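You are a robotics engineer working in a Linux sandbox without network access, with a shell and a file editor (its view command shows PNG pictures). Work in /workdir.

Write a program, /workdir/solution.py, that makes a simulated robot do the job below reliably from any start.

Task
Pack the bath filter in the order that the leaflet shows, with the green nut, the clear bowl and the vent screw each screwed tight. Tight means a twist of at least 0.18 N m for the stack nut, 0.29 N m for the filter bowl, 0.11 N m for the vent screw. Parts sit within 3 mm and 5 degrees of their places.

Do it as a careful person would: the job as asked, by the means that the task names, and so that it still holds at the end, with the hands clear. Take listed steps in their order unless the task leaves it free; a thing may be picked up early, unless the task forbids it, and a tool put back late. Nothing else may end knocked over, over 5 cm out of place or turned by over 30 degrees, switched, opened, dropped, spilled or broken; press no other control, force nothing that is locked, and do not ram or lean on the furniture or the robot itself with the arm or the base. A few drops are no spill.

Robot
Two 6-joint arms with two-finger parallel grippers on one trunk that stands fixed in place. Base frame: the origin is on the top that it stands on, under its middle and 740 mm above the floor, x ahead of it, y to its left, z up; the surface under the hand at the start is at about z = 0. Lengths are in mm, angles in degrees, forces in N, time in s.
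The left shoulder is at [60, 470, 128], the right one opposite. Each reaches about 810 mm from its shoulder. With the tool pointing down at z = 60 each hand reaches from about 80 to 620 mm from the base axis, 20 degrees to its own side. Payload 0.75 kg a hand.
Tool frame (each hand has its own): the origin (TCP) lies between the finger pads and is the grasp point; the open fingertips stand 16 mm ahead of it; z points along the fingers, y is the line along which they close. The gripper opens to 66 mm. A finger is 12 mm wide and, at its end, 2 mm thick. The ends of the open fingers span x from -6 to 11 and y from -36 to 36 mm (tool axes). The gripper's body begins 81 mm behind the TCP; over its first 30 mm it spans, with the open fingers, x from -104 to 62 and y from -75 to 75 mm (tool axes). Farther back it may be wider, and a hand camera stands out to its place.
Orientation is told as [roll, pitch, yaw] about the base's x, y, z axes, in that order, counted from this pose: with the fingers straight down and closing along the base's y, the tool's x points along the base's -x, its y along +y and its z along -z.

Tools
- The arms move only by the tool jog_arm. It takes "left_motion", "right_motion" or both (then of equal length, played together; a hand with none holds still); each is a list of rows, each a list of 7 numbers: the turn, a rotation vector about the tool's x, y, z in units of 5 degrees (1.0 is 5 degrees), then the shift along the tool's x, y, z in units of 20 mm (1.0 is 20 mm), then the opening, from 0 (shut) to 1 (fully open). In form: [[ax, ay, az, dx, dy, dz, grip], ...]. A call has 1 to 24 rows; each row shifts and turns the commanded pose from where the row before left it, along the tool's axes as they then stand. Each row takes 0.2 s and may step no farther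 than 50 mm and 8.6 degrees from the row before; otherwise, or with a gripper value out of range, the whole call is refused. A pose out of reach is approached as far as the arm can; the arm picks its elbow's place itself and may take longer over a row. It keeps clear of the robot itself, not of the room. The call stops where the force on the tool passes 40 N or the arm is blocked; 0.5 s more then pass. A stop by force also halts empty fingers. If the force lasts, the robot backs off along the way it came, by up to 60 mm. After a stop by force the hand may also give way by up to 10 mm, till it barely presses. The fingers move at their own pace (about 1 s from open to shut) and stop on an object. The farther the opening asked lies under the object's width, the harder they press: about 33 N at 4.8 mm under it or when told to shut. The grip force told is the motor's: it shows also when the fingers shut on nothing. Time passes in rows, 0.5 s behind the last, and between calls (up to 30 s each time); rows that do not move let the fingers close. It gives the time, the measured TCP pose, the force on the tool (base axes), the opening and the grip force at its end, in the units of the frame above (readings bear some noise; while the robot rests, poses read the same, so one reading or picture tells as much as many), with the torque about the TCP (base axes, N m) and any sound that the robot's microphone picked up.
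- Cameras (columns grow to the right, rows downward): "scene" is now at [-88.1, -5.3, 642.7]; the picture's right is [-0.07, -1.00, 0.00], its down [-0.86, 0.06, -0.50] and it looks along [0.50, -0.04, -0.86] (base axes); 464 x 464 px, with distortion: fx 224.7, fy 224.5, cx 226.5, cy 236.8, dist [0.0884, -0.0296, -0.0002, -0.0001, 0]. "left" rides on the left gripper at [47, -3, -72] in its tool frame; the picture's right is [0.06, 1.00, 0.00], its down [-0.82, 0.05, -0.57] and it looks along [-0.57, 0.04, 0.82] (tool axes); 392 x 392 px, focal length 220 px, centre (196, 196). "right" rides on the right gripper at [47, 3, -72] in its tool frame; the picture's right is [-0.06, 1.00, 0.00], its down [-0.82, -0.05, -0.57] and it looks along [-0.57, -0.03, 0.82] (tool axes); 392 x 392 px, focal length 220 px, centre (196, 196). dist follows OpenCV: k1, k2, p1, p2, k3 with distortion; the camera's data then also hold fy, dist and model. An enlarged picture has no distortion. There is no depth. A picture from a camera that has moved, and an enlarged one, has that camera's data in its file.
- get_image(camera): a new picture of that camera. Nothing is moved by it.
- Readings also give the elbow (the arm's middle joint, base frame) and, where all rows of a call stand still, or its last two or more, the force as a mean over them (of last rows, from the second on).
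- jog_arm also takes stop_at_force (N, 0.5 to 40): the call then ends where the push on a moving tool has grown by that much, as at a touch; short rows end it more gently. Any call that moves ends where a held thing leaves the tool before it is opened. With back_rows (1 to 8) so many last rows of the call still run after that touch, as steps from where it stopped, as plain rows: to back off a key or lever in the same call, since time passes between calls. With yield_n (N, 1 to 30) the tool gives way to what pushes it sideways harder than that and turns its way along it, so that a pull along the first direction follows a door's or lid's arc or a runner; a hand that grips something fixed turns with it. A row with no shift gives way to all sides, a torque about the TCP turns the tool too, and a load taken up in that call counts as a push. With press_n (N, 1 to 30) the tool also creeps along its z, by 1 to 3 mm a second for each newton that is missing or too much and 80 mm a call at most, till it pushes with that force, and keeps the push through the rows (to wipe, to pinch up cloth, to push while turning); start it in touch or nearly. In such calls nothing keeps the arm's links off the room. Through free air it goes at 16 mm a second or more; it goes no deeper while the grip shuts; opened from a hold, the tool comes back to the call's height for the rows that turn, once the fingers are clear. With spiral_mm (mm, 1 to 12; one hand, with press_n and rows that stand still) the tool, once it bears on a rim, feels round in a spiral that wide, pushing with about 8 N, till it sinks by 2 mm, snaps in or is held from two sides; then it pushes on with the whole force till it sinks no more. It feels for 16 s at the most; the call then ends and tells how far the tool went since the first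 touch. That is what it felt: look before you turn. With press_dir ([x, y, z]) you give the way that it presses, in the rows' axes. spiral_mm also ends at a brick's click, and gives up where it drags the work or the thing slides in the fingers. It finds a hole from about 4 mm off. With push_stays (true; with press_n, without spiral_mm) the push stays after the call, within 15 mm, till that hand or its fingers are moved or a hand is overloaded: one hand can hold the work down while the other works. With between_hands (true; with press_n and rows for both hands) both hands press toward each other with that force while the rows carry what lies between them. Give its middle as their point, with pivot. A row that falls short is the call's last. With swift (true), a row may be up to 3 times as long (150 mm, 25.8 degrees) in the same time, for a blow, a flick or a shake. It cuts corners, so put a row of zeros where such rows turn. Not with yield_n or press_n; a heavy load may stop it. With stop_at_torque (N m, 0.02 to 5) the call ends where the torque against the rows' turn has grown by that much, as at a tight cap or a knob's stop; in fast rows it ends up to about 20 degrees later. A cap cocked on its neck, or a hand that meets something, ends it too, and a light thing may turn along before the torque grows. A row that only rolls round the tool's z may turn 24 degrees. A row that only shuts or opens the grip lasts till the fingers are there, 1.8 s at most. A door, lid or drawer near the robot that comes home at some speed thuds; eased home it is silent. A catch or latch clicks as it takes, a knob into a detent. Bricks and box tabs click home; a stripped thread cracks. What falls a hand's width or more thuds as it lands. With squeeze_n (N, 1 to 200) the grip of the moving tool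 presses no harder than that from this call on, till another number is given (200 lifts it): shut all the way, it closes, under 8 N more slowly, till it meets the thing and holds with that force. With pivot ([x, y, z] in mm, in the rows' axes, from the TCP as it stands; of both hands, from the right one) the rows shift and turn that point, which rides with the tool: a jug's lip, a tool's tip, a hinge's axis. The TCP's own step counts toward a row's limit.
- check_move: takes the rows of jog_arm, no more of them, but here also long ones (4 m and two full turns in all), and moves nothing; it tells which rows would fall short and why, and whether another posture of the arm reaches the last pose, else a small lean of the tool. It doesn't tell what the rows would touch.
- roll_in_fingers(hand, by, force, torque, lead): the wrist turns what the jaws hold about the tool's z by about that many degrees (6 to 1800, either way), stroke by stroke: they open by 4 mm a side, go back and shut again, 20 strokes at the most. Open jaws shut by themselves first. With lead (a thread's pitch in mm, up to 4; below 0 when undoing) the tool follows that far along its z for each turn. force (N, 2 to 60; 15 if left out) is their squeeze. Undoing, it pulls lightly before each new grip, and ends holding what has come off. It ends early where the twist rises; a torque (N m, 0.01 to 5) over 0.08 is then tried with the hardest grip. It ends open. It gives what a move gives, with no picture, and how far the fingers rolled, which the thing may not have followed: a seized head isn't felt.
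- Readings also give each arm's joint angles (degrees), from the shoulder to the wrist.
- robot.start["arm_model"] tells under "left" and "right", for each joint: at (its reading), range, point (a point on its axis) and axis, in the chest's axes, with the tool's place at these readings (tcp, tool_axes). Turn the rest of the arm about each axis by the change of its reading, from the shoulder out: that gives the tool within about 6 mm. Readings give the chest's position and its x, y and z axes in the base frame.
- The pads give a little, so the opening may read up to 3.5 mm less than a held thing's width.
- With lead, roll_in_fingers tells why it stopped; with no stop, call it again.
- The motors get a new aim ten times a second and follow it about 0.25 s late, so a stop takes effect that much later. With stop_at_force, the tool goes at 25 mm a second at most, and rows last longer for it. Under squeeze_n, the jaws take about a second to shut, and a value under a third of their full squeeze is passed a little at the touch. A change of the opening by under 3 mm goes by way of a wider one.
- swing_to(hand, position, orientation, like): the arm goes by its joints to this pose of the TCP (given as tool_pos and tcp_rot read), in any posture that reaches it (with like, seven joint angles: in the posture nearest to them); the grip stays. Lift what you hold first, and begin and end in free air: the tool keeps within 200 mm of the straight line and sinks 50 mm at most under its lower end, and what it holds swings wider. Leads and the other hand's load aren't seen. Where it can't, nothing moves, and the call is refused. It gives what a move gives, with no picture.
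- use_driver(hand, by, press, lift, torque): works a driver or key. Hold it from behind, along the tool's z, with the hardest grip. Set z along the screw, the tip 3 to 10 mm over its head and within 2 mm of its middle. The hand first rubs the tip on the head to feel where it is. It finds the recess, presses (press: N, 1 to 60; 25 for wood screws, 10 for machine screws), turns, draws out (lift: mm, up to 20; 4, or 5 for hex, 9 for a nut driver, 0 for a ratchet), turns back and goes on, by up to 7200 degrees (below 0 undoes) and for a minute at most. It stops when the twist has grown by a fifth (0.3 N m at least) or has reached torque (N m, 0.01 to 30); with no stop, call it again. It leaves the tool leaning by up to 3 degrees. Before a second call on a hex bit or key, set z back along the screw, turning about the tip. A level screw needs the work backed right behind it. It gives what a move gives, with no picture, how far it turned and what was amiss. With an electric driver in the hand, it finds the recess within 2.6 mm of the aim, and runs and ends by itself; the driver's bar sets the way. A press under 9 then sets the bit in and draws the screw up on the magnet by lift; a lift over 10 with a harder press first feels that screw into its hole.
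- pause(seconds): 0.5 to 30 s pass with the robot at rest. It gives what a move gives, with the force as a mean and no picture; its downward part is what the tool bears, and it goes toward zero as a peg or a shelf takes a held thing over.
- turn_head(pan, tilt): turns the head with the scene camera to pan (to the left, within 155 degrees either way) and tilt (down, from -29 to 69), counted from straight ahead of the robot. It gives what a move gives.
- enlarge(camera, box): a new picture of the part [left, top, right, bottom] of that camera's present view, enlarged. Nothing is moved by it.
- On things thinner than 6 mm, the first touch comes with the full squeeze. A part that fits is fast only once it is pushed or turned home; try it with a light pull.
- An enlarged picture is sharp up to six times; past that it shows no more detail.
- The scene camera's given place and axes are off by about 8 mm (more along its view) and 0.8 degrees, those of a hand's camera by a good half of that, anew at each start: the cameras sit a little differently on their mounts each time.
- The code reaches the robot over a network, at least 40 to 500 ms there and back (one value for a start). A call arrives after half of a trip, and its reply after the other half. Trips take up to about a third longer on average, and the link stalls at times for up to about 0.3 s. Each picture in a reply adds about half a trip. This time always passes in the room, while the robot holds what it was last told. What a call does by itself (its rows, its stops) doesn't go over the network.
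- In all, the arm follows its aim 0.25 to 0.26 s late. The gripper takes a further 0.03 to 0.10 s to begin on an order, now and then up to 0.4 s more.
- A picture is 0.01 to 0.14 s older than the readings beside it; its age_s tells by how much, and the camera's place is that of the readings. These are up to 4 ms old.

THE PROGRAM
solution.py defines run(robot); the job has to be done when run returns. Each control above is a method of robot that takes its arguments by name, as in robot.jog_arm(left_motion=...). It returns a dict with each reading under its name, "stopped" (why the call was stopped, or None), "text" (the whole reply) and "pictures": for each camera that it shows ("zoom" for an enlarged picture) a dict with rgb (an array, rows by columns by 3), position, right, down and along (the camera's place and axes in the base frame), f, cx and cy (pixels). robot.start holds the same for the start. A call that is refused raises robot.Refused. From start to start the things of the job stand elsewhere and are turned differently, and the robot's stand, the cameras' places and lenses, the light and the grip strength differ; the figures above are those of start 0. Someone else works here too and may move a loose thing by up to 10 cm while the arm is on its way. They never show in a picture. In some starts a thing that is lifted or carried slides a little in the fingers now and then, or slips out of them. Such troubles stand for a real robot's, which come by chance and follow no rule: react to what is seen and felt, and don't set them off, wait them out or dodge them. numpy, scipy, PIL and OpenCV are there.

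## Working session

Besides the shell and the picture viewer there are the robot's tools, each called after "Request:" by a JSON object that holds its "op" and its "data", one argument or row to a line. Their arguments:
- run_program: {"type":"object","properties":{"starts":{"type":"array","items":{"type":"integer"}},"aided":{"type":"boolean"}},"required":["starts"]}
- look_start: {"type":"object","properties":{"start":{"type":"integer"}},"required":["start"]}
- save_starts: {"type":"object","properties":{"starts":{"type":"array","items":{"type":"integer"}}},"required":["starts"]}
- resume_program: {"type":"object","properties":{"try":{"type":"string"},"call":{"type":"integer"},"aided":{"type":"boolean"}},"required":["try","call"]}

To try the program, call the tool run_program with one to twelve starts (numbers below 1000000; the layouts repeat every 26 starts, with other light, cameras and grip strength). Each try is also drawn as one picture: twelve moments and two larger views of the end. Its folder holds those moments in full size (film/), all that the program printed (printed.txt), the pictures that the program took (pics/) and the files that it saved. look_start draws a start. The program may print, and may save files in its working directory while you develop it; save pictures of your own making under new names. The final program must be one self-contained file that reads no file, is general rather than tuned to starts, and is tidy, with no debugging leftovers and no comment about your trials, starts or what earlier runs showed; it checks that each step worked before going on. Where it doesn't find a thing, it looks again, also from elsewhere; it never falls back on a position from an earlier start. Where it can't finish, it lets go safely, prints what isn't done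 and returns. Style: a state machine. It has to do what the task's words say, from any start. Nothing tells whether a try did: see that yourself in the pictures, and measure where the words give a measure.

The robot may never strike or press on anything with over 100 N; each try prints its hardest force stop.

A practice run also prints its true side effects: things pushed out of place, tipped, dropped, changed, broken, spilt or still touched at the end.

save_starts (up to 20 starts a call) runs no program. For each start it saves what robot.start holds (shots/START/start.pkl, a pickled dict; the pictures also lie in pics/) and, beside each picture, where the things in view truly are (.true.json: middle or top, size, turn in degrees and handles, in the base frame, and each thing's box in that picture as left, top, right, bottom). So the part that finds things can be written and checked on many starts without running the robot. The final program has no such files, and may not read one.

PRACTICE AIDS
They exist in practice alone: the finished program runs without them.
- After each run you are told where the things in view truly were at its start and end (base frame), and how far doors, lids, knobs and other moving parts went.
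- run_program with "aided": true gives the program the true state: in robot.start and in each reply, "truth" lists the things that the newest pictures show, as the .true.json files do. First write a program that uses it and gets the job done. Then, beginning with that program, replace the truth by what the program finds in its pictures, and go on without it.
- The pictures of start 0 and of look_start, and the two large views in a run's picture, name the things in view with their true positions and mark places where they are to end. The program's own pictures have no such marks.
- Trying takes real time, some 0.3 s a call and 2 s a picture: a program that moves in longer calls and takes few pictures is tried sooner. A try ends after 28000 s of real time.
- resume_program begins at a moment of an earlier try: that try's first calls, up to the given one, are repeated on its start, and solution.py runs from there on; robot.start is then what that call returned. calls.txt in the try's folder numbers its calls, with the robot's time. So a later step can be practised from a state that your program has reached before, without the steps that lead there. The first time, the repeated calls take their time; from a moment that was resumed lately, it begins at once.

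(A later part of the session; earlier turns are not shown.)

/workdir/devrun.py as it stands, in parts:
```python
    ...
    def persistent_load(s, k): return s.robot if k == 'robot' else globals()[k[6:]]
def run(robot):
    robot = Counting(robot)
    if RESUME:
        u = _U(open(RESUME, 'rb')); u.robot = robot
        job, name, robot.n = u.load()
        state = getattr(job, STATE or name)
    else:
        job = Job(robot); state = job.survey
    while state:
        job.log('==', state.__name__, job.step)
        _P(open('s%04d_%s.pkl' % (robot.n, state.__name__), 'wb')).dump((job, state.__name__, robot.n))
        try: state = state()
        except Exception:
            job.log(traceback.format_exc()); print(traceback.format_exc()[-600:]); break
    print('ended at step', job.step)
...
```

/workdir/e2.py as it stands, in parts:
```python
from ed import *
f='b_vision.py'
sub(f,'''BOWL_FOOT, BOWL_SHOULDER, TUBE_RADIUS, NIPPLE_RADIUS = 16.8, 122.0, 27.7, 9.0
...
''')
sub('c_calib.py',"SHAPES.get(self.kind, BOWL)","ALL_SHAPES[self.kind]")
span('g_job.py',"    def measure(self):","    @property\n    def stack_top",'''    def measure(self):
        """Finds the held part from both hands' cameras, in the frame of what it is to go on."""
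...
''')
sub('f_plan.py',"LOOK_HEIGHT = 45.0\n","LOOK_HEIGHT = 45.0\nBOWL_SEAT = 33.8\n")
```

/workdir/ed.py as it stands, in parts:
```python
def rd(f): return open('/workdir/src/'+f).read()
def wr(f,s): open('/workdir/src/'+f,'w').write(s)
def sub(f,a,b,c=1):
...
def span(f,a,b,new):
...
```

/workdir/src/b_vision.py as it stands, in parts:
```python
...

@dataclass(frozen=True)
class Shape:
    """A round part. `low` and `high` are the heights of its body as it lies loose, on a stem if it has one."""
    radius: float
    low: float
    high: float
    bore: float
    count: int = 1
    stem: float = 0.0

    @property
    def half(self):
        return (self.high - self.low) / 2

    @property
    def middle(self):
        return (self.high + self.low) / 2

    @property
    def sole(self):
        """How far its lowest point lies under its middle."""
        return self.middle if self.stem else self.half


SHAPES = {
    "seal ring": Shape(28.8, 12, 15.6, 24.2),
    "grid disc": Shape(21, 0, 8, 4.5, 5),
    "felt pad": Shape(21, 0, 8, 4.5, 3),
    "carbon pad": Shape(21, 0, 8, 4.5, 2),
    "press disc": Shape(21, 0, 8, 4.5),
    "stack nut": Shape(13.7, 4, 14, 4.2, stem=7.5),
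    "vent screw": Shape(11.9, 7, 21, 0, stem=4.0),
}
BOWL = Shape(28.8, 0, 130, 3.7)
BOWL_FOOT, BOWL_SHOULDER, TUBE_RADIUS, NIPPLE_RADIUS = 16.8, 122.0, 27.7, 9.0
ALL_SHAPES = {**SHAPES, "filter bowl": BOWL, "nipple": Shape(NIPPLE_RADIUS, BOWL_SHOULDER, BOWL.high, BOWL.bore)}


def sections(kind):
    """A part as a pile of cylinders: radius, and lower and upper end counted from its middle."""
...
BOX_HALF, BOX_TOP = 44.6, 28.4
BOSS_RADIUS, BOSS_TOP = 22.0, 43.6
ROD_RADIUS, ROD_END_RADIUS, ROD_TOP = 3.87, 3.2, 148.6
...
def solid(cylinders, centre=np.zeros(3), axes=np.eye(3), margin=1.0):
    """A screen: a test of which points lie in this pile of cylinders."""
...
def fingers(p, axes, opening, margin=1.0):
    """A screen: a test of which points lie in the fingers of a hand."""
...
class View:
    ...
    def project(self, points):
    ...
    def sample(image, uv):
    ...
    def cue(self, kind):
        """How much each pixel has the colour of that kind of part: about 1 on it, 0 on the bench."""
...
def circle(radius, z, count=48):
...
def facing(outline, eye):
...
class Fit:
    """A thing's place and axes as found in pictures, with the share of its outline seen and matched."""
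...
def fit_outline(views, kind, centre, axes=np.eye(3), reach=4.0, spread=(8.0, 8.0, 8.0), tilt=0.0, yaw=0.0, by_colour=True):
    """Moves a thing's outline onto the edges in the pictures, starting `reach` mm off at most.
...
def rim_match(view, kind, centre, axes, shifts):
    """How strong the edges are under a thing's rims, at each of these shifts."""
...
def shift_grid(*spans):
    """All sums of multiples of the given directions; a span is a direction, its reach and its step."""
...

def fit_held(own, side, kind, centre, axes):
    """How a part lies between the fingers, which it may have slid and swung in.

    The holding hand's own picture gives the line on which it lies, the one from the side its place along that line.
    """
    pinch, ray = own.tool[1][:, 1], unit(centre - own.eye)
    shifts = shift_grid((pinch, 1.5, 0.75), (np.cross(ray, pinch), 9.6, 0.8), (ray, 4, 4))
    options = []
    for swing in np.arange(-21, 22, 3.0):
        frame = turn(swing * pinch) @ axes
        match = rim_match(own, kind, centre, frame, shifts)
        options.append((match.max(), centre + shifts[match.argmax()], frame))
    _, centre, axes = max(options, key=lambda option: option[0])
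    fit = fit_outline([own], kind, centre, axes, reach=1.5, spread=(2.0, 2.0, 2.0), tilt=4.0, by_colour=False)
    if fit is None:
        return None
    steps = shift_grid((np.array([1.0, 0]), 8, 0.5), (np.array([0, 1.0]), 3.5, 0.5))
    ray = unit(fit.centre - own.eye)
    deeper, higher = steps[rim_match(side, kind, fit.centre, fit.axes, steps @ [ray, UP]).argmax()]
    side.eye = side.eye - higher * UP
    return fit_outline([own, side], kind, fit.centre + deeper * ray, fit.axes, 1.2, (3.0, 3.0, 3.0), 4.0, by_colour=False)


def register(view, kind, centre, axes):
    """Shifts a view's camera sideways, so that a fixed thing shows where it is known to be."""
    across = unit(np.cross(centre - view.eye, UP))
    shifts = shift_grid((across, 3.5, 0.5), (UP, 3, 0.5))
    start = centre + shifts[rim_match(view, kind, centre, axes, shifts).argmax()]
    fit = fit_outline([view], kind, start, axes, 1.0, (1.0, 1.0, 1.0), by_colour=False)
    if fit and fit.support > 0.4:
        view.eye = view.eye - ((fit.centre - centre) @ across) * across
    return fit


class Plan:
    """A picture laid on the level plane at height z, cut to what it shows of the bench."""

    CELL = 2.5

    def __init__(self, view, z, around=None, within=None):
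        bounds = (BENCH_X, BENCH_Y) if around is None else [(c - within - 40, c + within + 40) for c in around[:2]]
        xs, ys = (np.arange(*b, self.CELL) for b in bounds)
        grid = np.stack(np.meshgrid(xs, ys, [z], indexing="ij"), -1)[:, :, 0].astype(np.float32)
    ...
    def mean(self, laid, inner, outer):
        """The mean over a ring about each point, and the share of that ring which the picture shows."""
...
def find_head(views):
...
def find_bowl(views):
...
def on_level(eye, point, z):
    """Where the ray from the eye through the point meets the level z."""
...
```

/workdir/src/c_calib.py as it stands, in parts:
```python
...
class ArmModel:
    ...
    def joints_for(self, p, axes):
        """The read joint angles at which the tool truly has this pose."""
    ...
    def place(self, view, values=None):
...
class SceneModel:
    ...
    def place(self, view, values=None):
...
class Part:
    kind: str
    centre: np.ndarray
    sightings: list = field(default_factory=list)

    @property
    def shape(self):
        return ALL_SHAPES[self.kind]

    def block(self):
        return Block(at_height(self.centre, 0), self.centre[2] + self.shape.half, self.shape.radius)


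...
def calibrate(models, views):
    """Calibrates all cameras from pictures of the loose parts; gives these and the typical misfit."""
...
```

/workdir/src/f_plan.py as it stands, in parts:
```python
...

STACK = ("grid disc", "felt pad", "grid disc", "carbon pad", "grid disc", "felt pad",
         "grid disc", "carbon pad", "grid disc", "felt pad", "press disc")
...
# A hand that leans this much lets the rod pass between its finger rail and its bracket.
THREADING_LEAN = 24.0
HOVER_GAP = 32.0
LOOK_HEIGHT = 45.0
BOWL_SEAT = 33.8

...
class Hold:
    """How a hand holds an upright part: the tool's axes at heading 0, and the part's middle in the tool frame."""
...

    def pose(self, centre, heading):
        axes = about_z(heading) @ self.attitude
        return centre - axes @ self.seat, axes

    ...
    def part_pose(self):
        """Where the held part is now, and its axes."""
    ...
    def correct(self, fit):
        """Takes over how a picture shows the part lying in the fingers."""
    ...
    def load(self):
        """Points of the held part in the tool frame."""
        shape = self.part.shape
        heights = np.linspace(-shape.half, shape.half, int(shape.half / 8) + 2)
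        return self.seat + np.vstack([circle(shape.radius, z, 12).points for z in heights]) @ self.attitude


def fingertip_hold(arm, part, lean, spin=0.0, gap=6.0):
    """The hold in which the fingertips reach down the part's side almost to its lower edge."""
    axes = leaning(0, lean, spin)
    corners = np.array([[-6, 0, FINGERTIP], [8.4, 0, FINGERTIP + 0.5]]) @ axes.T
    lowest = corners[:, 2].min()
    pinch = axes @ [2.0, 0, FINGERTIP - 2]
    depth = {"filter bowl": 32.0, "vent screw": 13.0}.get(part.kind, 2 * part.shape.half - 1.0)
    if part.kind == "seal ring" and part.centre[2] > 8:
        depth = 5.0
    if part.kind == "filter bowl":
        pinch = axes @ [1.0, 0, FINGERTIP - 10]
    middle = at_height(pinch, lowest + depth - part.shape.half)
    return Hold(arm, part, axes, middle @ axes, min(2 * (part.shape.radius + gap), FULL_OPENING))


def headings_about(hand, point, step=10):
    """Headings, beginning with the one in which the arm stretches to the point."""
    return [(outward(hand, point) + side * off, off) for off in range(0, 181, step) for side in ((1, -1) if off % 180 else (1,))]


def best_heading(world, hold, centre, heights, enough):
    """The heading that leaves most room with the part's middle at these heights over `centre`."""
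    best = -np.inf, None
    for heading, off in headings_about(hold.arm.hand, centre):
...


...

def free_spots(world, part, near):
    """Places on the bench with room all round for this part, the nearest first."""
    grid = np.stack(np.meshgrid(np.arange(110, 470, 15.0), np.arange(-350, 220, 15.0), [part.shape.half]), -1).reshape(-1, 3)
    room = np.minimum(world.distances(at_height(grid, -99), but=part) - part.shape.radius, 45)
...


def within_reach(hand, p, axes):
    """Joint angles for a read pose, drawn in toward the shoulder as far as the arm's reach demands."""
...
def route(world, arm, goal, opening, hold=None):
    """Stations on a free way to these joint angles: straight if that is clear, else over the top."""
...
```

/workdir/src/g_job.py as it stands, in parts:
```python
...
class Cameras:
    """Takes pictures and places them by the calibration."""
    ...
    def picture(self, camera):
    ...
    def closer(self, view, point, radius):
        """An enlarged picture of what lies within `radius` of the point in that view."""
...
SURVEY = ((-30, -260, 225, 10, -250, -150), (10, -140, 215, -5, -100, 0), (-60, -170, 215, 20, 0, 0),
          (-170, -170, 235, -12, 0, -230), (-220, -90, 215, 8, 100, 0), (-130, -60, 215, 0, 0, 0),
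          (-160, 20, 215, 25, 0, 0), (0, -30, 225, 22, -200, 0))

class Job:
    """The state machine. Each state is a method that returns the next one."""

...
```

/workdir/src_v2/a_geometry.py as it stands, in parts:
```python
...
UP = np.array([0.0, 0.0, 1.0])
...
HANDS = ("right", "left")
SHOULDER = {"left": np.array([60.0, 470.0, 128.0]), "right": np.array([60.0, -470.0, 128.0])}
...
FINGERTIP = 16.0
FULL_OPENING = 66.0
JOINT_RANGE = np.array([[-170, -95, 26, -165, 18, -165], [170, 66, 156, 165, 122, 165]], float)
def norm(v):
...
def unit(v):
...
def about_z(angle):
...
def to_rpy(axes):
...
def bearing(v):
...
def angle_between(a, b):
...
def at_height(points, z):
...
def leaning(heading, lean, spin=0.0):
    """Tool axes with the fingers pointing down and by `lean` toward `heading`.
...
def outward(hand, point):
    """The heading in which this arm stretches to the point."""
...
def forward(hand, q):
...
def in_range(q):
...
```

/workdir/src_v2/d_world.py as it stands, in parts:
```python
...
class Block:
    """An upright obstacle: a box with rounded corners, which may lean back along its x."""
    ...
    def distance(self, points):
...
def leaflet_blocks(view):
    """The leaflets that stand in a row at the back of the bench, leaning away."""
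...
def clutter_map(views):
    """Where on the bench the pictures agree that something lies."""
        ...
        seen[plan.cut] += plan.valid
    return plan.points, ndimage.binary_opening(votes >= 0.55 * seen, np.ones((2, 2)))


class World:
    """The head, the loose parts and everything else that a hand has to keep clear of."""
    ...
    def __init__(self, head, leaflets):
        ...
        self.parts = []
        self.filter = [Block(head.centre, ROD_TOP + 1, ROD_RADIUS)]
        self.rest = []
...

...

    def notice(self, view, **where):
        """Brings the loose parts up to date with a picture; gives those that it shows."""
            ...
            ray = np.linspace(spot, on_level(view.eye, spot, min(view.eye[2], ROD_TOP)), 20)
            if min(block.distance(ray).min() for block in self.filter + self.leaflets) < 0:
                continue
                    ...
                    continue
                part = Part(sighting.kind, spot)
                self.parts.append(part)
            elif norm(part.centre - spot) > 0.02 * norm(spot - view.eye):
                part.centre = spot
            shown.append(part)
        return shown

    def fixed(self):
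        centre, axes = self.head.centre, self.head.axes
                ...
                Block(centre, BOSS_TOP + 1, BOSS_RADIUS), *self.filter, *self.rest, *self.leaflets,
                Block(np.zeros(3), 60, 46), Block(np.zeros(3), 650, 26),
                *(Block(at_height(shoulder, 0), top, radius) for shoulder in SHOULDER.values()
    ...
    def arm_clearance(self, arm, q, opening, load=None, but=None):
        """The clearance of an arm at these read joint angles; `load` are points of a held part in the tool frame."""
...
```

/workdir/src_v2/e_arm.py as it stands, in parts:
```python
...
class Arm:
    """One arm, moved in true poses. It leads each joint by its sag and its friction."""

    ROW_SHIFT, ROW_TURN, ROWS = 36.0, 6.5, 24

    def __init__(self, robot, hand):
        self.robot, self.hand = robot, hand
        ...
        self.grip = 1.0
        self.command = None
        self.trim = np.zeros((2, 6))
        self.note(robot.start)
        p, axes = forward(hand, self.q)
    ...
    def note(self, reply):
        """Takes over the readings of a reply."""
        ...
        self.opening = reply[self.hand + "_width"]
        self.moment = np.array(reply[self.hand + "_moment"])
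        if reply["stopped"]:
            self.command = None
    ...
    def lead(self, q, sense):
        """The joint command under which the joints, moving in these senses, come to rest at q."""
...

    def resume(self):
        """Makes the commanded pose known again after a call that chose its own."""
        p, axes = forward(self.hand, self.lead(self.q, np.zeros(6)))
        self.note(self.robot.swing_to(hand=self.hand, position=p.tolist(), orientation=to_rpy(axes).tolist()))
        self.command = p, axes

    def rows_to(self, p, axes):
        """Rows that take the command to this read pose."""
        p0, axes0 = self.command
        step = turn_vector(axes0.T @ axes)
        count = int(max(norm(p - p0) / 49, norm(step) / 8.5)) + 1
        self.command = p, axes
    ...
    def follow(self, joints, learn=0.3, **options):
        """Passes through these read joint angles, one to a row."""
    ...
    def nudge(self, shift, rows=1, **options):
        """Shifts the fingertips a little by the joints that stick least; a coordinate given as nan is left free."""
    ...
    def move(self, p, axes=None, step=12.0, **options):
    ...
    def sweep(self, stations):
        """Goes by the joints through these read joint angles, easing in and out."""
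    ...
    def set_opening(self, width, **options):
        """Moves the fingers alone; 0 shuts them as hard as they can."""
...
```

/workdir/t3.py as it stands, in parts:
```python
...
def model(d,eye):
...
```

View /workdir/v/a.png

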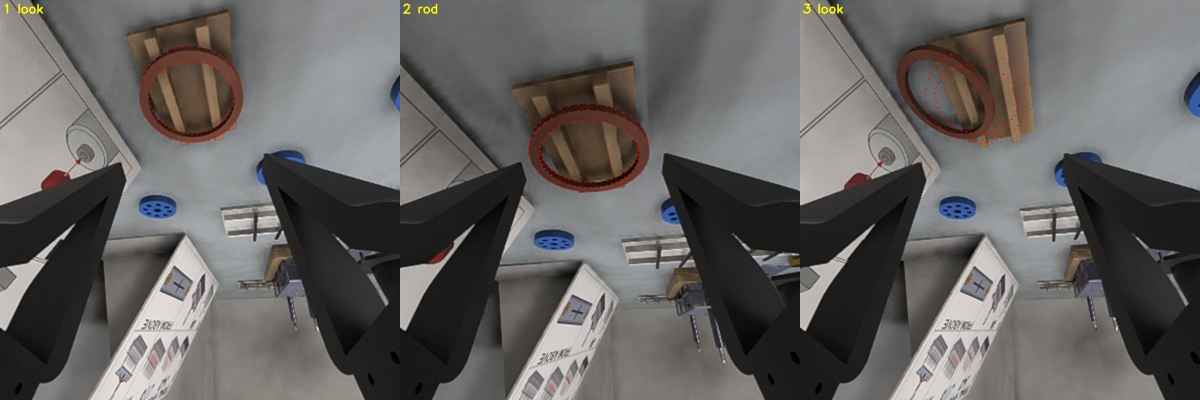

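```bash
cd /workdir && cat > e3.py <<'EOF'
from ed import *
# ---- vision
f='b_vision.py'
sub(f,"def fit_held(own, side, kind, centre, axes):","def fit_held(own, side, kind, centre, axes, most_swing):")
sub(f,"np.arange(-21, 22, 3.0)","np.arange(-most_swing, most_swing + 1, 3.0)")
span(f,"def register(","class Plan:",'''def camera_error(view, kind, centre, axes, reach):
    """How far a camera truly lies beside and over its reckoned place, to judge by a fixed thing in its picture."""
    ray = unit(centre - view.eye) if kind != "rod" else view.axes[:, 2]
    across = unit(np.cross(ray, UP))
    shifts = shift_grid((across, reach, 0.5), (UP, reach, 0.5))
    match = rim_match(view, kind, centre, axes, shifts) * (1 - 0.1 * (norm(shifts) / reach) ** 2)
    fit = fit_outline([view], kind, centre + shifts[match.argmax()], axes, 1.0, (1.0, 1.0, 1.0), by_colour=False)
    if fit is None or fit.support < 0.4:
        return None
    error = centre - fit.centre
    return error - ray * (error[:2] @ ray[:2]) / (ray[:2] @ ray[:2])


def fit_on_filter(views, kind, centre, highest):
    """Finds a part that sits on the filter at its place, or up to `highest` over it."""
    shifts = np.arange(-3, highest, 0.5)[:, None] * UP
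    start = centre + shifts[sum(rim_match(view, kind, centre, np.eye(3), shifts) for view in views).argmax()]
    tilt = 6.0 if kind == "seal ring" else 0.0
    return fit_outline(views, kind, start, reach=1.5, spread=(0.7, 0.7, 2.0), tilt=tilt, by_colour=False)


''')
# ---- parts
f='c_calib.py'
sub(f,'''    sightings: list = field(default_factory=list)
''','''    sightings: list = field(default_factory=list)
    seen: int = 3
    failures: list = field(default_factory=list)
''')
# ---- world
f='d_world.py'
span(f,"        self.filter = [Block(head","    def notice(",'''        self.fitted = []
        self.rest = []
        self.taken = self.clutter = None

    def map_clutter(self, views):
        """Notes what lies on the bench besides the head and the parts."""
        self.taken = clutter_map(views)
        rings = [at_height(part.centre, 0) for part in self.parts if part.kind == "seal ring"]
        self.rest = [Block(ring, 12, 1, (21, 35), self.head.axes) for ring in rings]
        self.explain(self.head_blocks() + [part.block() for part in self.parts] + [Block(ring, 12, 44) for ring in rings])

    def explain(self, blocks):
        """Takes what these blocks cover off the map of clutter."""
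        points, taken = self.taken
        for block in blocks:
            taken &= block.distance(at_height(points.reshape(-1, 3), -99)).reshape(taken.shape) > 7
        self.clutter = (ndimage.distance_transform_edt(~taken) - 0.5) * Plan.CELL

    def add(self, part):
        self.parts.append(part)
        self.explain([part.block()])

''')
sub(f,"for block in self.filter + self.leaflets)","for block in self.filter_blocks() + self.leaflets)")
sub(f,'''                part = Part(sighting.kind, spot)
                self.parts.append(part)
''','''                part = Part(sighting.kind, spot, seen=0)
                self.add(part)
''')
sub(f,"            shown.append(part)\n","            part.seen += 1\n            shown.append(part)\n")
span(f,"    def fixed(self):","                Block(np.zeros(3), 60",'''    def head_blocks(self):
        centre, axes = self.head.centre, self.head.axes
        return [Block(centre, BOX_TOP + 2, 1, (44, 44), axes), Block(centre, 9, 1, (12, 68), axes),
                *(Block(centre + axes @ [55, y, 0], 23, 7, (9, 0), axes) for y in (-23, 23))]

    def filter_blocks(self):
        """The boss, the rod and what has been fitted on them."""
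        cylinders = [(BOSS_RADIUS, 0, BOSS_TOP), (ROD_RADIUS, 0, ROD_TOP), *self.fitted]
        return [Block(self.head.centre, high + 1, radius) for radius, _, high in cylinders
                if not any(r >= radius and h > high for r, _, h in cylinders)]

    def fixed(self):
        return [*self.head_blocks(), *self.filter_blocks(), *self.rest, *self.leaflets,
''')
# ---- arm
f='e_arm.py'
sub(f,'''        self.moment = np.array(reply[self.hand + "_moment"])
''','''        self.readings = list(reply[self.hand + "_joint angles"])
        self.twist = -np.array(reply[self.hand + "_moment"]) @ forward(self.hand, self.q)[1][:, 2]
''')
span(f,"    def resume(self):","    def rows_to(",'''    def resume(self):
        """Makes the commanded pose known again after a call that chose its own."""
        p, axes = forward(self.hand, self.lead(self.q, np.zeros(6)))
        try:
            self.note(self.robot.swing_to(hand=self.hand, position=p.tolist(), orientation=to_rpy(axes).tolist(),
                                          like=self.readings))
            self.command = p, axes
        except self.robot.Refused:
            self.command = forward(self.hand, self.q)

''')
sub(f,"        self.command = None\n        self.trim","        self.command = None\n        self.station = None\n        self.trim")
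wr(f,rd(f)+'''
    def let_go(self, width):
        """Stops pushing and twisting, then opens the fingers."""
        self.follow([self.q], learn=0)
        return self.set_opening(width)

    def spin(self, angle, pace, drop=0.0, **options):
        """Turns the last joint to this angle, by `pace` a row, while the tool sinks by `drop`."""
        p, axes = self.pose
        goal = np.r_[self.model.joints_for(p - drop * UP, axes)[:5] if drop else self.q[:5], angle]
        rows = int(abs(angle - self.q[5]) / pace) + 1
        return self.follow(np.linspace(self.q, goal, rows + 1)[1:], learn=0, **options)
''')
# ---- plan
f='f_plan.py'
span(f,"STACK = (","@dataclass\nclass Hold",'''
@dataclass(frozen=True)
class Step:
    """A step of the leaflet, with the heights that the part's lowest point passes on its way."""
    kind: str
    hover: float  # where it is measured
    mouth: float  # where it meets what it goes on
    rest: float  # where it comes to rest when lowered
    seat: float  # where it ends
    pitch: float = 0.0
    twist: float = 0.0  # the torque that counts as tight, N m

    @property
    def entry(self):
        """Where it is brought over the filter."""
        return max(self.hover, ROD_TOP + 20)


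STACK = ("grid disc", "felt pad", "grid disc", "carbon pad", "grid disc", "felt pad",
         "grid disc", "carbon pad", "grid disc", "felt pad", "press disc")
STEPS = (Step("seal ring", BOSS_TOP + 22, BOSS_TOP, 31.5, 30.2),
         *(Step(kind, ROD_TOP + 30, ROD_TOP, BOSS_TOP + 8 * k, BOSS_TOP + 8 * k) for k, kind in enumerate(STACK)),
         Step("stack nut", ROD_TOP + 20, ROD_TOP, 139.0, 131.2, 1.25, 0.18),
         Step("filter bowl", ROD_TOP + 20, 131.4, 42.0, 34.0, 3.0, 0.29),
         Step("vent screw", 177.0, 164.2, 163.7, 157.5, 1.25, 0.11))
SMALL_SCREWS = ("stack nut", "vent screw")

# How high over a part's lowest point the fingertips end when they pick it up, and when they screw it.
PICK_LEVEL = {"stack nut": 5.0, "filter bowl": 75.0, "vent screw": 7.0}
SCREW_LEVEL = {"stack nut": 8.5, "filter bowl": 82.0, "vent screw": 7.5}
# The point on the tool's z about which a screwed part is held.
PINCH = 12.0
# A hand that leans this much lets the rod pass between its finger rail and its bracket.
THREADING_LEAN = 24.0


''')
sub(f,'''    def pose(self, centre, heading):
        axes = about_z''','''    @property
    def depth(self):
        """How far the fingertips reach under the part's top."""
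        return self.part.shape.half - (self.attitude @ ([0, 0, FINGERTIP + 3] - self.seat))[2]

    @property
    def lean(self):
        return angle_between(self.attitude[:, 2], -UP)

    def pose(self, centre, heading):
        axes = about_z''')
sub(f,"heights = np.linspace(-shape.half, shape.half, int(shape.half / 8) + 2)","heights = np.linspace(-shape.sole, shape.half, int(shape.half / 8) + 2)")
span(f,"def fingertip_hold(","def headings_about",'''def fingertip_hold(arm, part, lean, spin=0.0, gap=6.0):
    """The hold in which the fingertips reach down the part's side to the level that suits it."""
    axes = leaning(0, lean, spin)
    lowest = (np.array([[-6, 0, FINGERTIP], [8.4, 0, FINGERTIP + 0.5]]) @ axes.T)[:, 2].min()
    raised = part.kind == "seal ring" and part.centre[2] > 8
    level = PICK_LEVEL.get(part.kind, -3.0 if raised else 0.7)
    pinch = {"filter bowl": [2, 0, 0], "stack nut": [1, 0, PINCH], "vent screw": [1, 0, PINCH]}.get(part.kind, [3, 0, 14])
    middle = at_height(axes @ pinch, lowest - level + part.shape.sole)
    return Hold(arm, part, axes, middle @ axes, min(2 * (part.shape.radius + gap), FULL_OPENING))


def least_lean(arm, point, elbow=31.0):
    """The smallest lean at which the fingers reach this point with the elbow still bent by that much."""
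    for lean in range(40):
        axes = leaning(outward(arm.hand, point), lean)
        if arm.model.joints_for(point - PINCH * axes[:, 2], axes)[2] >= elbow:
            break
    return lean


''')
span(f,"def best_heading(","def free_spots",'''def best_heading(world, hold, centre, enough=8.0):
    """The heading that leaves most room for lowering the hold to `centre`, less a toll for odd and failed ones."""
    best = -np.inf, None
    for heading, off in headings_about(hold.arm.hand, centre):
        if best[0] >= enough - off / 60:
            break
        failed = sum(hand == hold.arm.hand and abs((heading - old + 180) % 360 - 180) < 25 for hand, old in hold.part.failures)
        joints = [hold.joints(centre + height * UP, heading) for height in (0, hold.depth + 10, hold.depth + LOOK_GAP)]
        if all(in_range(q) for q in joints):
            room = min(world.arm_clearance(hold.arm, q, hold.opening, but=hold.part) for q in joints)
            best = max(best, (min(room, enough) - off / 60 - 2 * failed, heading), key=lambda option: option[0])
    return best


def best_grasp(world, holds):
    """Of these holds, the one that leaves most room for picking up a well seen part: room, heading, hold."""
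    options = [(*best_heading(world, hold, hold.part.centre), hold) for hold in holds]
    return max(options, key=lambda option: option[0] + min(option[2].part.seen, 3), default=(-np.inf, None, None))


''')
sub(f,"THREADING_LEAN = 24.0\n","THREADING_LEAN = 24.0\n# How far over a part the fingertips stop for a first look at it.\nLOOK_GAP = 35.0\n")
f='g_job.py'
span(f,"class Job:",None,'''# The offsets at which a part feels for the rod or the hole, one after the other.
FEELERS = [np.zeros(3)] * 2 + [radius * about_z(angle + 30 * (radius > 2))[:, 0]
                               for radius in (1.4, 2.6) for angle in (0, 180, 60, 240, 120, 300)]
STROKE = 150.0
MOST_TRIES = 12


class Job:
    """The state machine. Each state is a method that returns the next one."""

    def __init__(self, robot):
        self.robot = robot
        self.arms = {hand: Arm(robot, hand) for hand in HANDS}
        self.cameras = Cameras(robot, self.arms)
        self.world = None
        self.done = 0
        self.tries = self.searches = self.pokes = self.strokes = 0
        self.hold = self.heading = self.level = None
        self.aside = self.tight = False
        self.camera_errors = {}

    @property
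    def step(self):
        return STEPS[self.done]

    def on_axis(self, level):
        """Where the present part's middle is when its lowest point is at this level on the filter's axis."""
        return self.world.head.centre + (level + ALL_SHAPES[self.step.kind].sole) * UP

    # ------------------------------------------------------------------------ moving

    def other(self, arm):
        return next(other for other in self.arms.values() if other is not arm)

    def go(self, arm, goal, station=None, hold=None):
        """Takes an arm to these joint angles on a free way; tells whether it got there."""
        arm.station = None
        for _ in range(3):
            opening = arm.opening if hold else max(arm.opening, arm.grip * FULL_OPENING)
            if not arm.sweep(route(self.world, arm, goal, opening, hold) if self.world else [goal])["stopped"]:
                arm.station = station
                return True
            if hold and not self.holding():
                break
        return False

    def park(self, arm):
        if arm.station != "parked":
            self.go(arm, arm.model.joints_for(np.array([280, SHOULDER[arm.hand][1], 320]), leaning(0, 0)), "parked")

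    def watch(self, arm):
        """Brings this hand's camera to look at the filter from the side."""
        if arm.station != "watching":
            heading = outward(arm.hand, self.world.head.centre)
            axes = leaning(heading, 44)
            eye = at_height(self.world.head.centre - 265 * about_z(heading)[:, 0], 200)
            arm.grip = 1.0
            self.go(arm, arm.model.joints_for(eye - axes @ arm.model.mount[0], axes), "watching")

    def travel(self, centre, loaded):
        """Takes the hold to `centre`, with the other arm out of the way."""
        self.park(self.other(self.hold.arm))
        return self.go(self.hold.arm, self.hold.joints(centre, self.heading), hold=self.hold if loaded else None)

    def miss(self, goal):
        return goal - self.hold.part_pose()[0]

    def bring(self, goal, step=8.0):
        return self.hold.arm.move(*self.hold.pose(goal, self.heading), step=step)

    def sink_to(self, goal, step=6.0):
        self.bring(goal, step)
        for _ in range(2):
            miss = self.miss(goal)
            self.log("  sink", miss @ about_z(self.heading))
            if not -4 < miss[2] < -0.8:
                break
            self.hold.arm.nudge(miss * [np.nan, np.nan, 0.9], learn=0.1)

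    def centre_on(self, goal, tolerance):
        """Nudges the hold over `goal`, harder while the joints stick."""
        gain = 0.85
        for _ in range(5):
            miss = self.miss(goal)
            self.log("  centre", miss @ about_z(self.heading))
            if norm(miss[:2]) < tolerance:
                break
            self.hold.arm.nudge(miss * [gain, gain, 0.8 if abs(miss[2]) > 2 else np.nan])
            stuck = self.miss(goal)[:2] @ miss[:2] > 0.6 * miss[:2] @ miss[:2]
            gain = gain + 0.6 if stuck else 0.85

    def holding(self):
        return self.hold.arm.grip == 0 and abs(self.hold.arm.opening - 2 * self.hold.part.shape.radius + 2.5) < 5

    # ------------------------------------------------------------------------ looking

    def overview(self, pan):
        for arm in self.arms.values():
            self.park(arm)
        self.robot.turn_head(pan=pan, tilt=56)
        whole = self.cameras.picture("scene")
        return whole, [self.cameras.closer(whole, np.array([x, y, 0.0]), 190) for x in (430, 150) for y in (130, -110, -350)]

    def look_around(self, head):
        """Pictures of the whole bench from both hands' cameras."""
        views = []
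        for arm, side in zip(self.arms.values(), (1, -1)):
            for x, y, z, lean, look_x, look_y in SURVEY:
                p = head + [x, side * y, z]
                heading = outward(arm.hand, p)
                spin = (heading - bearing([look_x - x, side * (look_y - y)]) + 180) % 360 - 180
                self.go(arm, within_reach(arm.hand, p, leaning(heading, lean, np.clip(spin, -150, 150))))
                views.append(self.cameras.picture(arm.hand))
            self.park(arm)
        return views

    def close_views(self, point, radius):
        """Enlarged pictures of a place at the filter from the working hand and from the watching one."""
        arm = self.hold.arm
        self.watch(self.other(arm))
        views = [self.cameras.closer(self.cameras.picture(hand), point, radius) for hand in (arm.hand, self.other(arm).hand)]
        stack = [cylinder for cylinder in self.world.fitted if cylinder[0] == SHAPES["press disc"].radius]
        for view in views:
            view.screens = [fingers(*arm.pose, arm.opening),
                            solid([(BOSS_RADIUS - 2, 0, BOSS_TOP - 2), *stack[-1:]], self.world.head.centre)]
        return views

    def landmark(self):
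        """The fixed thing nearest to where the present part goes on: its kind and place."""
        centre = self.world.head.centre
        if self.step.kind == "vent screw":
            return "nipple", centre + (self.step.mouth - ALL_SHAPES["nipple"].half) * UP
        if self.step.kind == "filter bowl":
            return "stack nut", centre + (STEPS[self.done - 1].seat + SHAPES["stack nut"].sole) * UP
        return "rod", centre

    def measure(self):
        """Finds the held part from both hands' cameras, set true on a landmark of the filter."""
        part = self.hold.part
        tall = part.kind == "filter bowl"
        centre, axes = self.hold.part_pose()
        own, side = self.close_views(centre - (part.shape.sole + (-10 if tall else 10)) * UP, 70 if tall else 48)
        for view, reach, trust in ((own, 2.0, [1, 1, 0]), (side, 5.0, [1, 1, 1])):
            view.screens.append(solid(sections(part.kind)[:part.kind != "seal ring" and None], centre, axes, 3.0))
            error = camera_error(view, *self.landmark(), self.world.head.axes, reach)
            view.screens.pop()
            self.log("  error", view.camera, error)
            if error is not None:
                self.camera_errors[view.camera] = error * trust
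            view.eye = view.eye + self.camera_errors.get(view.camera, 0)
        fit = fit_held(own, side, part.kind, centre, axes, 6 if tall else 21)
        self.log("rod", view=own, fit=[fit, Fit(*self.landmark(), self.world.head.axes, 1, 1)])
        self.log("rod", view=side, fit=[fit, Fit(*self.landmark(), self.world.head.axes, 1, 1)])
        self.log("held", self.hold.arm.opening, fit and ((fit.centre - centre) @ about_z(self.heading), fit.tilt, fit.visible, fit.support))
        return fit

    def fitted_height(self):
        """How far over its seat the present part sits on the filter, or None where it isn't seen there."""
        kind, seat = self.step.kind, self.on_axis(self.step.seat)
        if kind in STACK:
            views = [self.cameras.picture(self.hold.arm.hand)]
            fit = fit_outline(views, kind, seat, spread=(1, 1, 3))
        else:
            views = self.close_views(self.on_axis(self.step.seat) - (50 * UP if kind == "filter bowl" else 0), 45)
            for view in views:
                view.eye = view.eye + self.camera_errors.get(view.camera, 0)
            fit = fit_on_filter(views, kind, seat, 18)
        for view in views:
            self.log("rod" if kind not in STACK else "placed", view=view, fit=fit)
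        self.log("placed", fit and (fit.centre - seat, fit.tilt, fit.visible, fit.support))
        return None if fit is None or fit.support < 0.4 else fit.centre[2] - seat[2]

    # ------------------------------------------------------------------------ planning

    def working_holds(self, part):
        """The holds in which this part can be put in its place."""
        entry = self.on_axis(self.step.entry)
        leans = {arm: THREADING_LEAN for arm in self.arms.values()}
        if part.kind in SMALL_SCREWS:
            leans = {arm: least_lean(arm, entry, 29) for arm in leans}
        holds = [fingertip_hold(arm, part, lean) for arm, lean in leans.items() if lean <= max(min(leans.values()) + 2, 5)]
        return [hold for hold in holds if in_range(hold.joints(entry, outward(hold.arm.hand, entry)))]

    def put_down(self):
        """Sets the held part on a free spot from which it can be worked with; tells whether that went well."""
        hold, part = self.hold, self.hold.part
        part.failures = []
        for spot in free_spots(self.world, part, self.world.head.centre - [120, 60, 0])[:40]:
            spot = at_height(spot, part.shape.sole)
            room, heading = best_heading(self.world, hold, spot)
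            if room > 4 and best_grasp(self.world, self.working_holds(Part(part.kind, spot)))[0] > 4:
                break
        else:
            return False
        self.heading = heading
        self.log("aside", spot, heading)
        if not (self.travel(spot + 45 * UP, loaded=True) and self.holding()):
            return False
        self.bring(spot + 9 * UP)
        self.sink_to(spot + 0.3 * UP)
        part.centre = at_height(hold.part_pose()[0], spot[2])
        self.world.add(part)
        return self.holding()

    def open_and_rise(self):
        arm = self.hold.arm
        arm.let_go(self.hold.opening)
        arm.move(arm.pose[0] + (self.hold.depth + 20) * UP)

    # ------------------------------------------------------------------------ states: finding and fetching

    def survey(self):
        """Calibrates the cameras and arms on the parts, and maps the bench."""
        self.tries += 1
        if self.tries > 3:
            return self.give_up
        whole, views = self.overview((-15, 5, -30)[self.tries - 1])
        head = find_head(views)
        if head is None:
            return self.survey
        views += self.look_around(at_height(head.centre, 0))
        parts, misfit = calibrate(self.cameras.models, views)
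        self.cameras.models["scene"].place(whole)
        head = find_head(views)
        head = head and fit_outline(views, "rod", at_height(head.centre, 0), head.axes, 2.0, (2, 2, 0), yaw=1.0, by_colour=False)
        if head is None or misfit > 1.5:
            return self.survey
        self.world = World(head, leaflet_blocks(whole))
        self.world.parts = [Part(part.kind, part.centre) for part in parts]
        bowl = find_bowl(views)
        if bowl:
            self.world.parts.append(Part("filter bowl", at_height(bowl.centre, BOWL.middle)))
        self.world.map_clutter(views)
        self.log("misfit", misfit, "head", head.centre, head.support, [(p.kind[:4], p.centre[:2].round()) for p in self.world.parts])
        self.tries = 0
        return self.choose

    def choose(self):
        """Settles which part to fetch with which hand, and whether it has to be set in a better place first."""
        self.tries += 1
        if self.tries > MOST_TRIES:
            return self.give_up
        parts = [part for part in self.world.parts if part.kind == self.step.kind]
        if not parts:
            return self.search
        room, self.heading, self.hold = best_grasp(self.world, [hold for part in parts for hold in self.working_holds(part)])
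        self.aside = room < 1.5
        if self.aside:
            others = [fingertip_hold(arm, part, lean, spin, 5) for lean, spin in ((24, 0), (10, 0), (0, 0), (20, 180))
                      for part in parts for arm in self.arms.values()]
            room, self.heading, self.hold = best_grasp(self.world, others)
        self.log("choose", self.step.kind, self.hold.arm.hand, self.hold.part.centre, room, self.heading, self.hold.lean, self.aside)
        if room < -2:
            self.world.parts.remove(self.hold.part)
            return self.search
        return self.approach

    def search(self):
        """Looks for what isn't where it was: with the scene camera first, then also with the hands'."""
        self.searches += 1
        if self.searches > 5:
            return self.give_up
        whole, views = self.overview((-15, 10, -30)[self.searches % 3])
        if self.searches > 1:
            views += self.look_around(self.world.head.centre)
        for view in views:
            self.world.notice(view)
        bowl = self.step.kind != "vent screw" and find_bowl(views)
        if bowl and norm((bowl.centre - self.world.head.centre)[:2]) > BOX_HALF:
            self.world.parts = [part for part in self.world.parts if part.kind != "filter bowl"]
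            self.world.add(Part("filter bowl", at_height(bowl.centre, BOWL.middle)))
        self.log("search", [(p.kind[:4], p.centre[:2].round()) for p in self.world.parts], view=whole)
        return self.choose

    def relocate(self, fit, view):
        """Takes over where a picture from the hand shows the chosen part; gives how far that is from before."""
        part = self.hold.part
        anchor = (part.shape.half - 4) * UP if part.kind == "filter bowl" else 0
        before, part.centre = part.centre, on_level(view.eye, fit.centre + anchor, (part.centre + anchor)[2]) - anchor
        return norm(part.centre - before)

    def approach(self):
        """Goes over the part and checks that it, and what lies about it, is as planned."""
        hold, arm, part = self.hold, self.hold.arm, self.hold.part
        arm.grip = hold.opening / FULL_OPENING
        planned, known = part.centre, list(self.world.parts)
        if not self.travel(planned + (hold.depth + LOOK_GAP) * UP, loaded=False):
            part.failures.append((arm.hand, self.heading))
            return self.choose
        view = self.cameras.picture(arm.hand)
        self.world.notice(view, around=planned, within=100)
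        new = [other for other in self.world.parts if other not in known]
        fit = fit_outline([view], part.kind, part.centre, spread=(6, 6, 3))
        self.log("look", fit and (fit.centre - planned, fit.visible, fit.support), [(p.kind, p.centre) for p in new], view=view, fit=fit)
        if fit is None or fit.support < 0.45:
            self.world.parts.remove(part)
            return self.choose if any(other.kind == part.kind for other in new) else self.search
        self.relocate(fit, view)
        return self.grasp if norm(part.centre - planned) < 5 and not new else self.choose

    def grasp(self):
        """Looks again from close by, takes the part and lifts it."""
        hold, arm, part = self.hold, self.hold.arm, self.hold.part
        self.bring(part.centre + (hold.depth + 5) * UP)
        view = self.cameras.picture(arm.hand)
        view.screens = [fingers(*view.tool, view.opening)]
        fit = fit_outline([view], part.kind, part.centre, reach=2.5, spread=(3, 3, 1.5), by_colour=False)
        self.log("rod", fit and (fit.centre - part.centre, fit.visible, fit.support), view=view, fit=fit)
        if fit is None or fit.support < 0.45 or self.relocate(fit, view) > 6:
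            return self.back_off
        self.sink_to(part.centre)
        self.centre_on(part.centre, 2.0)
        if self.miss(part.centre)[2] < -3.5:
            return self.back_off
        arm.set_opening(0)
        self.log("shut", arm.opening, self.miss(part.centre))
        if not self.holding():
            return self.back_off
        self.bring(part.centre + 45 * UP, 12)
        self.world.parts.remove(part)
        if not self.holding():
            return self.lost
        return self.set_aside if self.aside else self.carry

    def back_off(self):
        """Gives up this grasp."""
        part = self.hold.part
        self.open_and_rise()
        part.failures.append((self.hold.arm.hand, self.heading))
        if len(part.failures) >= 3:
            self.world.parts.remove(part)
        return self.choose

    def lost(self):
        """The part has left the fingers."""
        self.log("LOST", self.hold.arm.opening, self.hold.arm.pose[0])
        self.hold.arm.let_go(self.hold.opening)
        self.searches = 0
        return self.search

    def set_aside(self):
        if self.put_down():
            self.open_and_rise()
            return self.choose
        return self.give_up if self.holding() else self.lost

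    def carry(self):
        entry = self.on_axis(self.step.entry)
        self.heading = outward(self.hold.arm.hand, entry)
        self.pokes, self.camera_errors = 0, {}
        arrived = self.travel(entry, loaded=True)
        if not self.holding():
            return self.lost
        return self.align if arrived else self.set_aside

    # ------------------------------------------------------------------------ states: fitting

    def align(self):
        """Measures how the part lies in the fingers, just over what it is to go on."""
        hover = self.on_axis(self.step.hover)
        if norm(self.miss(hover)) > 6:
            self.bring(hover)
        fit = self.measure() if self.holding() else None
        if not self.holding():
            return self.release
        if fit and fit.support > 0.45:
            self.hold.correct(fit)
        fit_to_go = in_range(self.hold.joints(self.on_axis(self.step.mouth), self.heading))
        if fit_to_go and self.pokes < len(FEELERS) and (self.step.pitch or self.hold.lean > THREADING_LEAN - 6):
            return self.insert
        self.hold.arm.move(self.hold.arm.pose[0] + max(self.miss(self.on_axis(self.step.entry))[2], 0) * UP)
        return self.set_aside

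    def insert(self):
        """Sets the part gently on the rod, the boss, the stack or the hole, and feels whether it goes on."""
        arm, step = self.hold.arm, self.step
        mouth = self.on_axis(step.mouth) + FEELERS[self.pokes] @ about_z(self.heading).T
        self.pokes += 1
        if self.miss(mouth)[2] < -20:
            self.bring(mouth + 14 * UP)
        self.sink_to(mouth + 4 * UP)
        self.centre_on(mouth + 4 * UP, 0.5)
        arm.nudge(self.miss(mouth - 6.5 * UP), rows=5, learn=0)
        self.log("entered", self.miss(mouth) @ about_z(self.heading))
        if not self.holding():
            return self.release
        if step.kind in SMALL_SCREWS:
            return self.start_thread
        return self.lower if self.miss(mouth)[2] > 2.5 else self.align

    def lower(self):
        """Leads the part down to where it rests."""
        rest = self.on_axis(self.step.rest)
        for offset in FEELERS[1:6]:
            self.sink_to(rest + offset + 0.5 * UP, 7)
            if not self.holding() or self.miss(rest)[2] > -4:
                break
            self.bring(self.hold.part_pose()[0] + 6 * UP)
        self.level, self.strokes, self.tight = self.step.rest + 1, 0, False
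        return self.screw if self.step.pitch and self.holding() else self.release

    def start_thread(self):
        """Turns the nut or screw under a light push, and makes sure that it has caught before letting go of it."""
        arm, step = self.hold.arm, self.step
        start = arm.q[5]
        arm.spin(STROKE, 6, drop=step.mouth - step.rest + 3, stop_at_torque=0.3)
        depth = self.miss(self.on_axis(step.mouth))[2]
        caught = depth > 4
        if not caught and self.holding():
            arm.nudge(np.array([np.nan, np.nan, 6.0]), rows=3, learn=0)
            caught = depth - self.miss(self.on_axis(step.mouth))[2] < 2.5
        self.log("started", arm.q[5], depth, self.miss(self.on_axis(step.mouth)), caught, arm.twist)
        if not self.holding():
            return self.release
        if caught:
            self.level = np.clip(step.mouth - depth, step.rest - 0.5, step.mouth)
            self.strokes, self.tight = 0, False
            return self.screw
        arm.move(arm.pose[0] + 6 * UP)
        arm.spin(start, 8)
        return self.align

    def regrip(self):
        """Lets go, winds the wrist back and grips the part anew, with the tool as upright as the reach allows."""
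        arm, kind = self.hold.arm, self.step.kind
        arm.let_go(self.hold.opening)
        pinch = self.world.head.centre + (self.level + SCREW_LEVEL[kind] + FINGERTIP + 0.5 - PINCH) * UP
        axes = leaning(outward(arm.hand, pinch), least_lean(arm, pinch))
        low, high = (arm.model.joints_for(pinch - PINCH * axes[:, 2] + lift * UP, axes) for lift in (0, 4))
        arm.sweep([np.r_[high[:5], arm.q[5]], np.r_[high[:5], -STROKE]])
        for _ in range(3):
            arm.follow(np.linspace(np.r_[high[:5], -STROKE], np.r_[low[:5], -STROKE], 3))
            p, axes = arm.pose
            miss = pinch - p - PINCH * axes[:, 2]
            self.log("  regrip", miss, arm.q)
            if norm(miss[:2]) < 2 and abs(miss[2]) < 1.8:
                break
        arm.set_opening(0)

    def screw(self):
        """One stroke, which ends where the twist rises."""
        arm, step = self.hold.arm, self.step
        if self.strokes == 0 or arm.q[5] > STROKE - 40:
            self.strokes += 1
            if self.strokes > (step.rest - step.seat) / step.pitch * 180 / STROKE + 4:
                return self.release
            self.regrip()
        if not self.holding():
            return self.release
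        start, last_turn = arm.q[5], self.level - step.seat < 1.2 * step.pitch
        drop = min(step.pitch * (STROKE - start) / 360, self.level - step.seat)
        reply = arm.spin(STROKE, 4 if last_turn else 8, drop, stop_at_torque=0.13)
        self.level = max(self.level - step.pitch * (arm.q[5] - start) / 360, step.seat)
        self.log("stroke", self.level, arm.q[5], arm.twist, arm.opening, arm.pose[0] - self.world.head.centre)
        return self.tighten if reply["stopped"] or arm.twist > 0.15 else self.screw

    def tighten(self):
        """Turns on by little steps until the wrist's torque, less its friction, is well over what counts as tight."""
        arm, needed = self.hold.arm, self.step.twist
        wanted, twists = 1.4 * needed + 0.14, []
        while len(twists) < 10 and arm.q[5] < JOINT_RANGE[1, 5] - 3 and self.holding():
            arm.spin(arm.q[5] + 1.5 + wanted / Arm.ROLL_STIFFNESS, 1.5)
            twists.append(arm.twist)
            self.log("  twist", arm.q[5], arm.twist, arm.opening)
            if twists[-1] >= wanted or max(twists[-2:]) < 0.12:
                break
        self.tight = max(twists, default=0) >= (wanted if len(twists) < 10 else needed + 0.12)
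        return self.release if self.tight else self.screw

    def release(self):
        """Opens the fingers and draws the hand back along them."""
        arm = self.hold.arm
        arm.let_go(self.hold.opening)
        if abs(arm.q[5]) > 30:
            arm.spin(0, 8)
        p, axes = arm.pose
        arm.sweep([within_reach(arm.hand, *forward(arm.hand, arm.q)), within_reach(arm.hand, p - 45 * axes[:, 2], axes)][1:]) if False else None
        return self.inspect

    def inspect(self):
        """Checks that the part sits in its place before the next step begins."""
        step = self.step
        height = self.fitted_height()
        if height is None:
            self.withdraw()
            return self.lost
        if step.pitch and not (self.tight and height < 2.5):
            self.tries += 1
            self.level, self.strokes = step.seat + max(height, 0), 0
            return self.screw if self.tries <= MOST_TRIES else self.give_up
        if height > 4:
            return self.give_up
        middle = self.on_axis(step.seat)[2]
        self.world.fitted += [(radius, 0, middle + high) for radius, _, high in sections(step.kind)]
        self.withdraw()
        self.done += 1
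        self.tries = self.searches = 0
        self.tight = False
        return self.choose if self.done < len(STEPS) else self.finish

    def finish(self):
        for arm in self.arms.values():
            self.park(arm)
        print("The filter is packed, and its nut, bowl and vent screw are tight.")

    def give_up(self):
        """Sets down what is held, clears the hands and tells what is left."""
        if self.hold and self.hold.arm.grip == 0:
            if self.holding() and norm((self.hold.part_pose()[0] - self.world.head.centre)[:2]) > 5:
                self.put_down()
            self.open_and_rise()
        for arm in self.arms.values():
            self.park(arm)
        print("Not done:", ", ".join(step.kind for step in STEPS[self.done:]))
''')
EOF
echo written
```

```text
written
```

```bash
cd /workdir && cat >> e3.py <<'EOF'
span(f,"        p, axes = arm.pose\n        arm.sweep([within_reach(arm.hand, *forward","        return self.inspect","        self.withdraw(45)\n")
sub(f,"            self.withdraw()\n            return self.lost","            self.withdraw(35)\n            return self.lost")
sub(f,"        self.withdraw()\n        self.done","        self.withdraw(35)\n        self.done")
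sub(f,'''    def holding(self):''','''    def withdraw(self, way):
        """Draws the open hand up and back from the filter, leaning it as far as its reach demands."""
        arm = self.hold.arm
        p, axes = arm.pose
        pinch = p + PINCH * axes[:, 2] - way * leaning(self.heading, THREADING_LEAN)[:, 2]
        axes = leaning(self.heading, max(least_lean(arm, pinch), angle_between(axes[:, 2], -UP)))
        arm.move(pinch - PINCH * axes[:, 2], axes)

    def holding(self):''')
sub(f,'''sections(part.kind)[:part.kind != "seal ring" and None]''',"sections(part.kind)")
sub(f,'''        for spot in free_spots(self.world, part, self.world.head.centre - [120, 60, 0])[:40]:
            spot = at_height(spot, part.shape.sole)
            room, heading = best_heading(self.world, hold, spot)
            if room > 4 and best_grasp(self.world, self.working_holds(Part(part.kind, spot)))[0] > 4:
                break
        else:
            return False
        self.heading = heading
''','''        for spot in free_spots(self.world, part, self.world.head.centre - [120, 60, 0])[:40]:
            room, heading = best_heading(self.world, hold, spot)
            if room > 4 and best_grasp(self.world, self.working_holds(Part(part.kind, spot)))[0] > 4:
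                break
        else:
            spot = part.centre
            heading = best_heading(self.world, hold, spot)[1]
        if heading is None:
            return False
        self.heading = heading
''')
sub(f,"room < -2:","room < -4:")
sub(f,'''            if self.holding() and norm((self.hold.part_pose()[0] - self.world.head.centre)[:2]) > 5:
''','''            to_mouth = self.miss(self.on_axis(self.step.mouth))
            if self.holding() and (to_mouth[2] < 0 or norm(to_mouth[:2]) > 5):
''')
sub(f,'''        return None if fit is None or fit.support < 0.4 else fit.centre[2] - seat[2]
''','''        if fit is None or fit.support < 0.4 or (kind in SMALL_SCREWS and wall_colour(views[-1], fit) < 0.3):
            return None
        return fit.centre[2] - seat[2]
''')
sub('f_plan.py',"BOSS_TOP, 31.5, 30.2","BOSS_TOP, 33.5, 30.2")
sub('f_plan.py',"np.arange(-350, 220, 15.0), [part.shape.half])","np.arange(-350, 220, 15.0), [part.shape.sole])")
sub('e_arm.py',"    ROW_SHIFT, ROW_TURN, ROWS = 36.0, 6.5, 24\n","    ROW_SHIFT, ROW_TURN, ROWS = 36.0, 6.5, 24\n    ROLL_STIFFNESS = 0.17  # N m a degree\n")
f='b_vision.py'
sub(f,'''    ray = unit(centre - view.eye) if kind != "rod" else view.axes[:, 2]
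''','''    ray = unit(view.axes @ np.r_[(view.size / 2 - view.centre) / view.focal, 1])
''')
sub(f,"class Plan:",'''def wall_colour(view, fit):
    """How much the wall of a found part has that part's colour."""
    wall = circle(SHAPES[fit.kind].radius, 0)
    points = fit.centre + wall[facing(wall, view.eye - fit.centre)].points
    return view.sample(view.cue(fit.kind), view.project(points)).mean()


class Plan:''')
sub('d_world.py',"    return plan.points, ndimage.binary_opening","    return plan.points, ndimage.binary_opening")
wr('h_run.py','''

def run(robot):
    job = Job(robot)
    state = job.survey
    while state:
        try:
            state = state()
        except robot.Refused as refusal:
            print("A move was refused:", refusal)
            for arm in job.arms.values():
                arm.command = None
            state = None if state == job.give_up else job.give_up
''')
EOF
python3 e3.py && sed -i 's/job\.step)/job.done)/g' devrun.py && ./build.sh devrun.py && python3 -m pyflakes solution.py 2>&1 | head; grep -n "LEAFLET_ORDER\|LOOK_HEIGHT\|HOVER_GAP\|BOWL_SEAT\|\.busy\|\.moment\|register(" src/*.py
```

```text
python3.13: No module named pyflakes
```

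```bash
cd /workdir && cat > chk.py <<'EOF'
import ast,builtins,sys,re
src=open(sys.argv[1] if len(sys.argv)>1 else 'solution.py').read(); t=ast.parse(src)
stores={n.id for n in ast.walk(t) if isinstance(n,ast.Name) and isinstance(n.ctx,ast.Store)}|{n.name for n in ast.walk(t) if isinstance(n,(ast.FunctionDef,ast.ClassDef))}|{n.arg for n in ast.walk(t) if isinstance(n,ast.arg)}|{(a.asname or a.name) for n in ast.walk(t) if isinstance(n,(ast.Import,ast.ImportFrom)) for a in n.names}|{n.name for n in ast.walk(t) if isinstance(n,ast.ExceptHandler)}
loads={n.id for n in ast.walk(t) if isinstance(n,ast.Name) and isinstance(n.ctx,ast.Load)}
print('undefined',loads-stores-set(dir(builtins)))
attrs={n.attr for n in ast.walk(t) if isinstance(n,ast.Attribute) and isinstance(n.ctx,ast.Load)}
defs={n.name for n in ast.walk(t) if isinstance(n,(ast.FunctionDef,ast.ClassDef))}|{n.id for n in ast.walk(t) if isinstance(n,ast.Name) and isinstance(n.ctx,ast.Store)}
print('unused',sorted(d for d in defs if d not in loads and d not in attrs and not d.startswith('_')))
sattr={n.attr for n in ast.walk(t) if isinstance(n,ast.Attribute) and isinstance(n.ctx,ast.Store)}
own={n.attr for n in ast.walk(t) if isinstance(n,ast.Attribute) and isinstance(n.ctx,ast.Load) and isinstance(n.value,ast.Name) and n.value.id in('self','arm','hold','part','step','view')}
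print('unknown attrs',own-sattr-defs)
print('unused attrs',sattr-attrs)
EOF
python3 chk.py
```

```text
undefined set()
unused ['persistent_id', 'persistent_load']
unknown attrs {'__dict__'}
unused attrs set()
```

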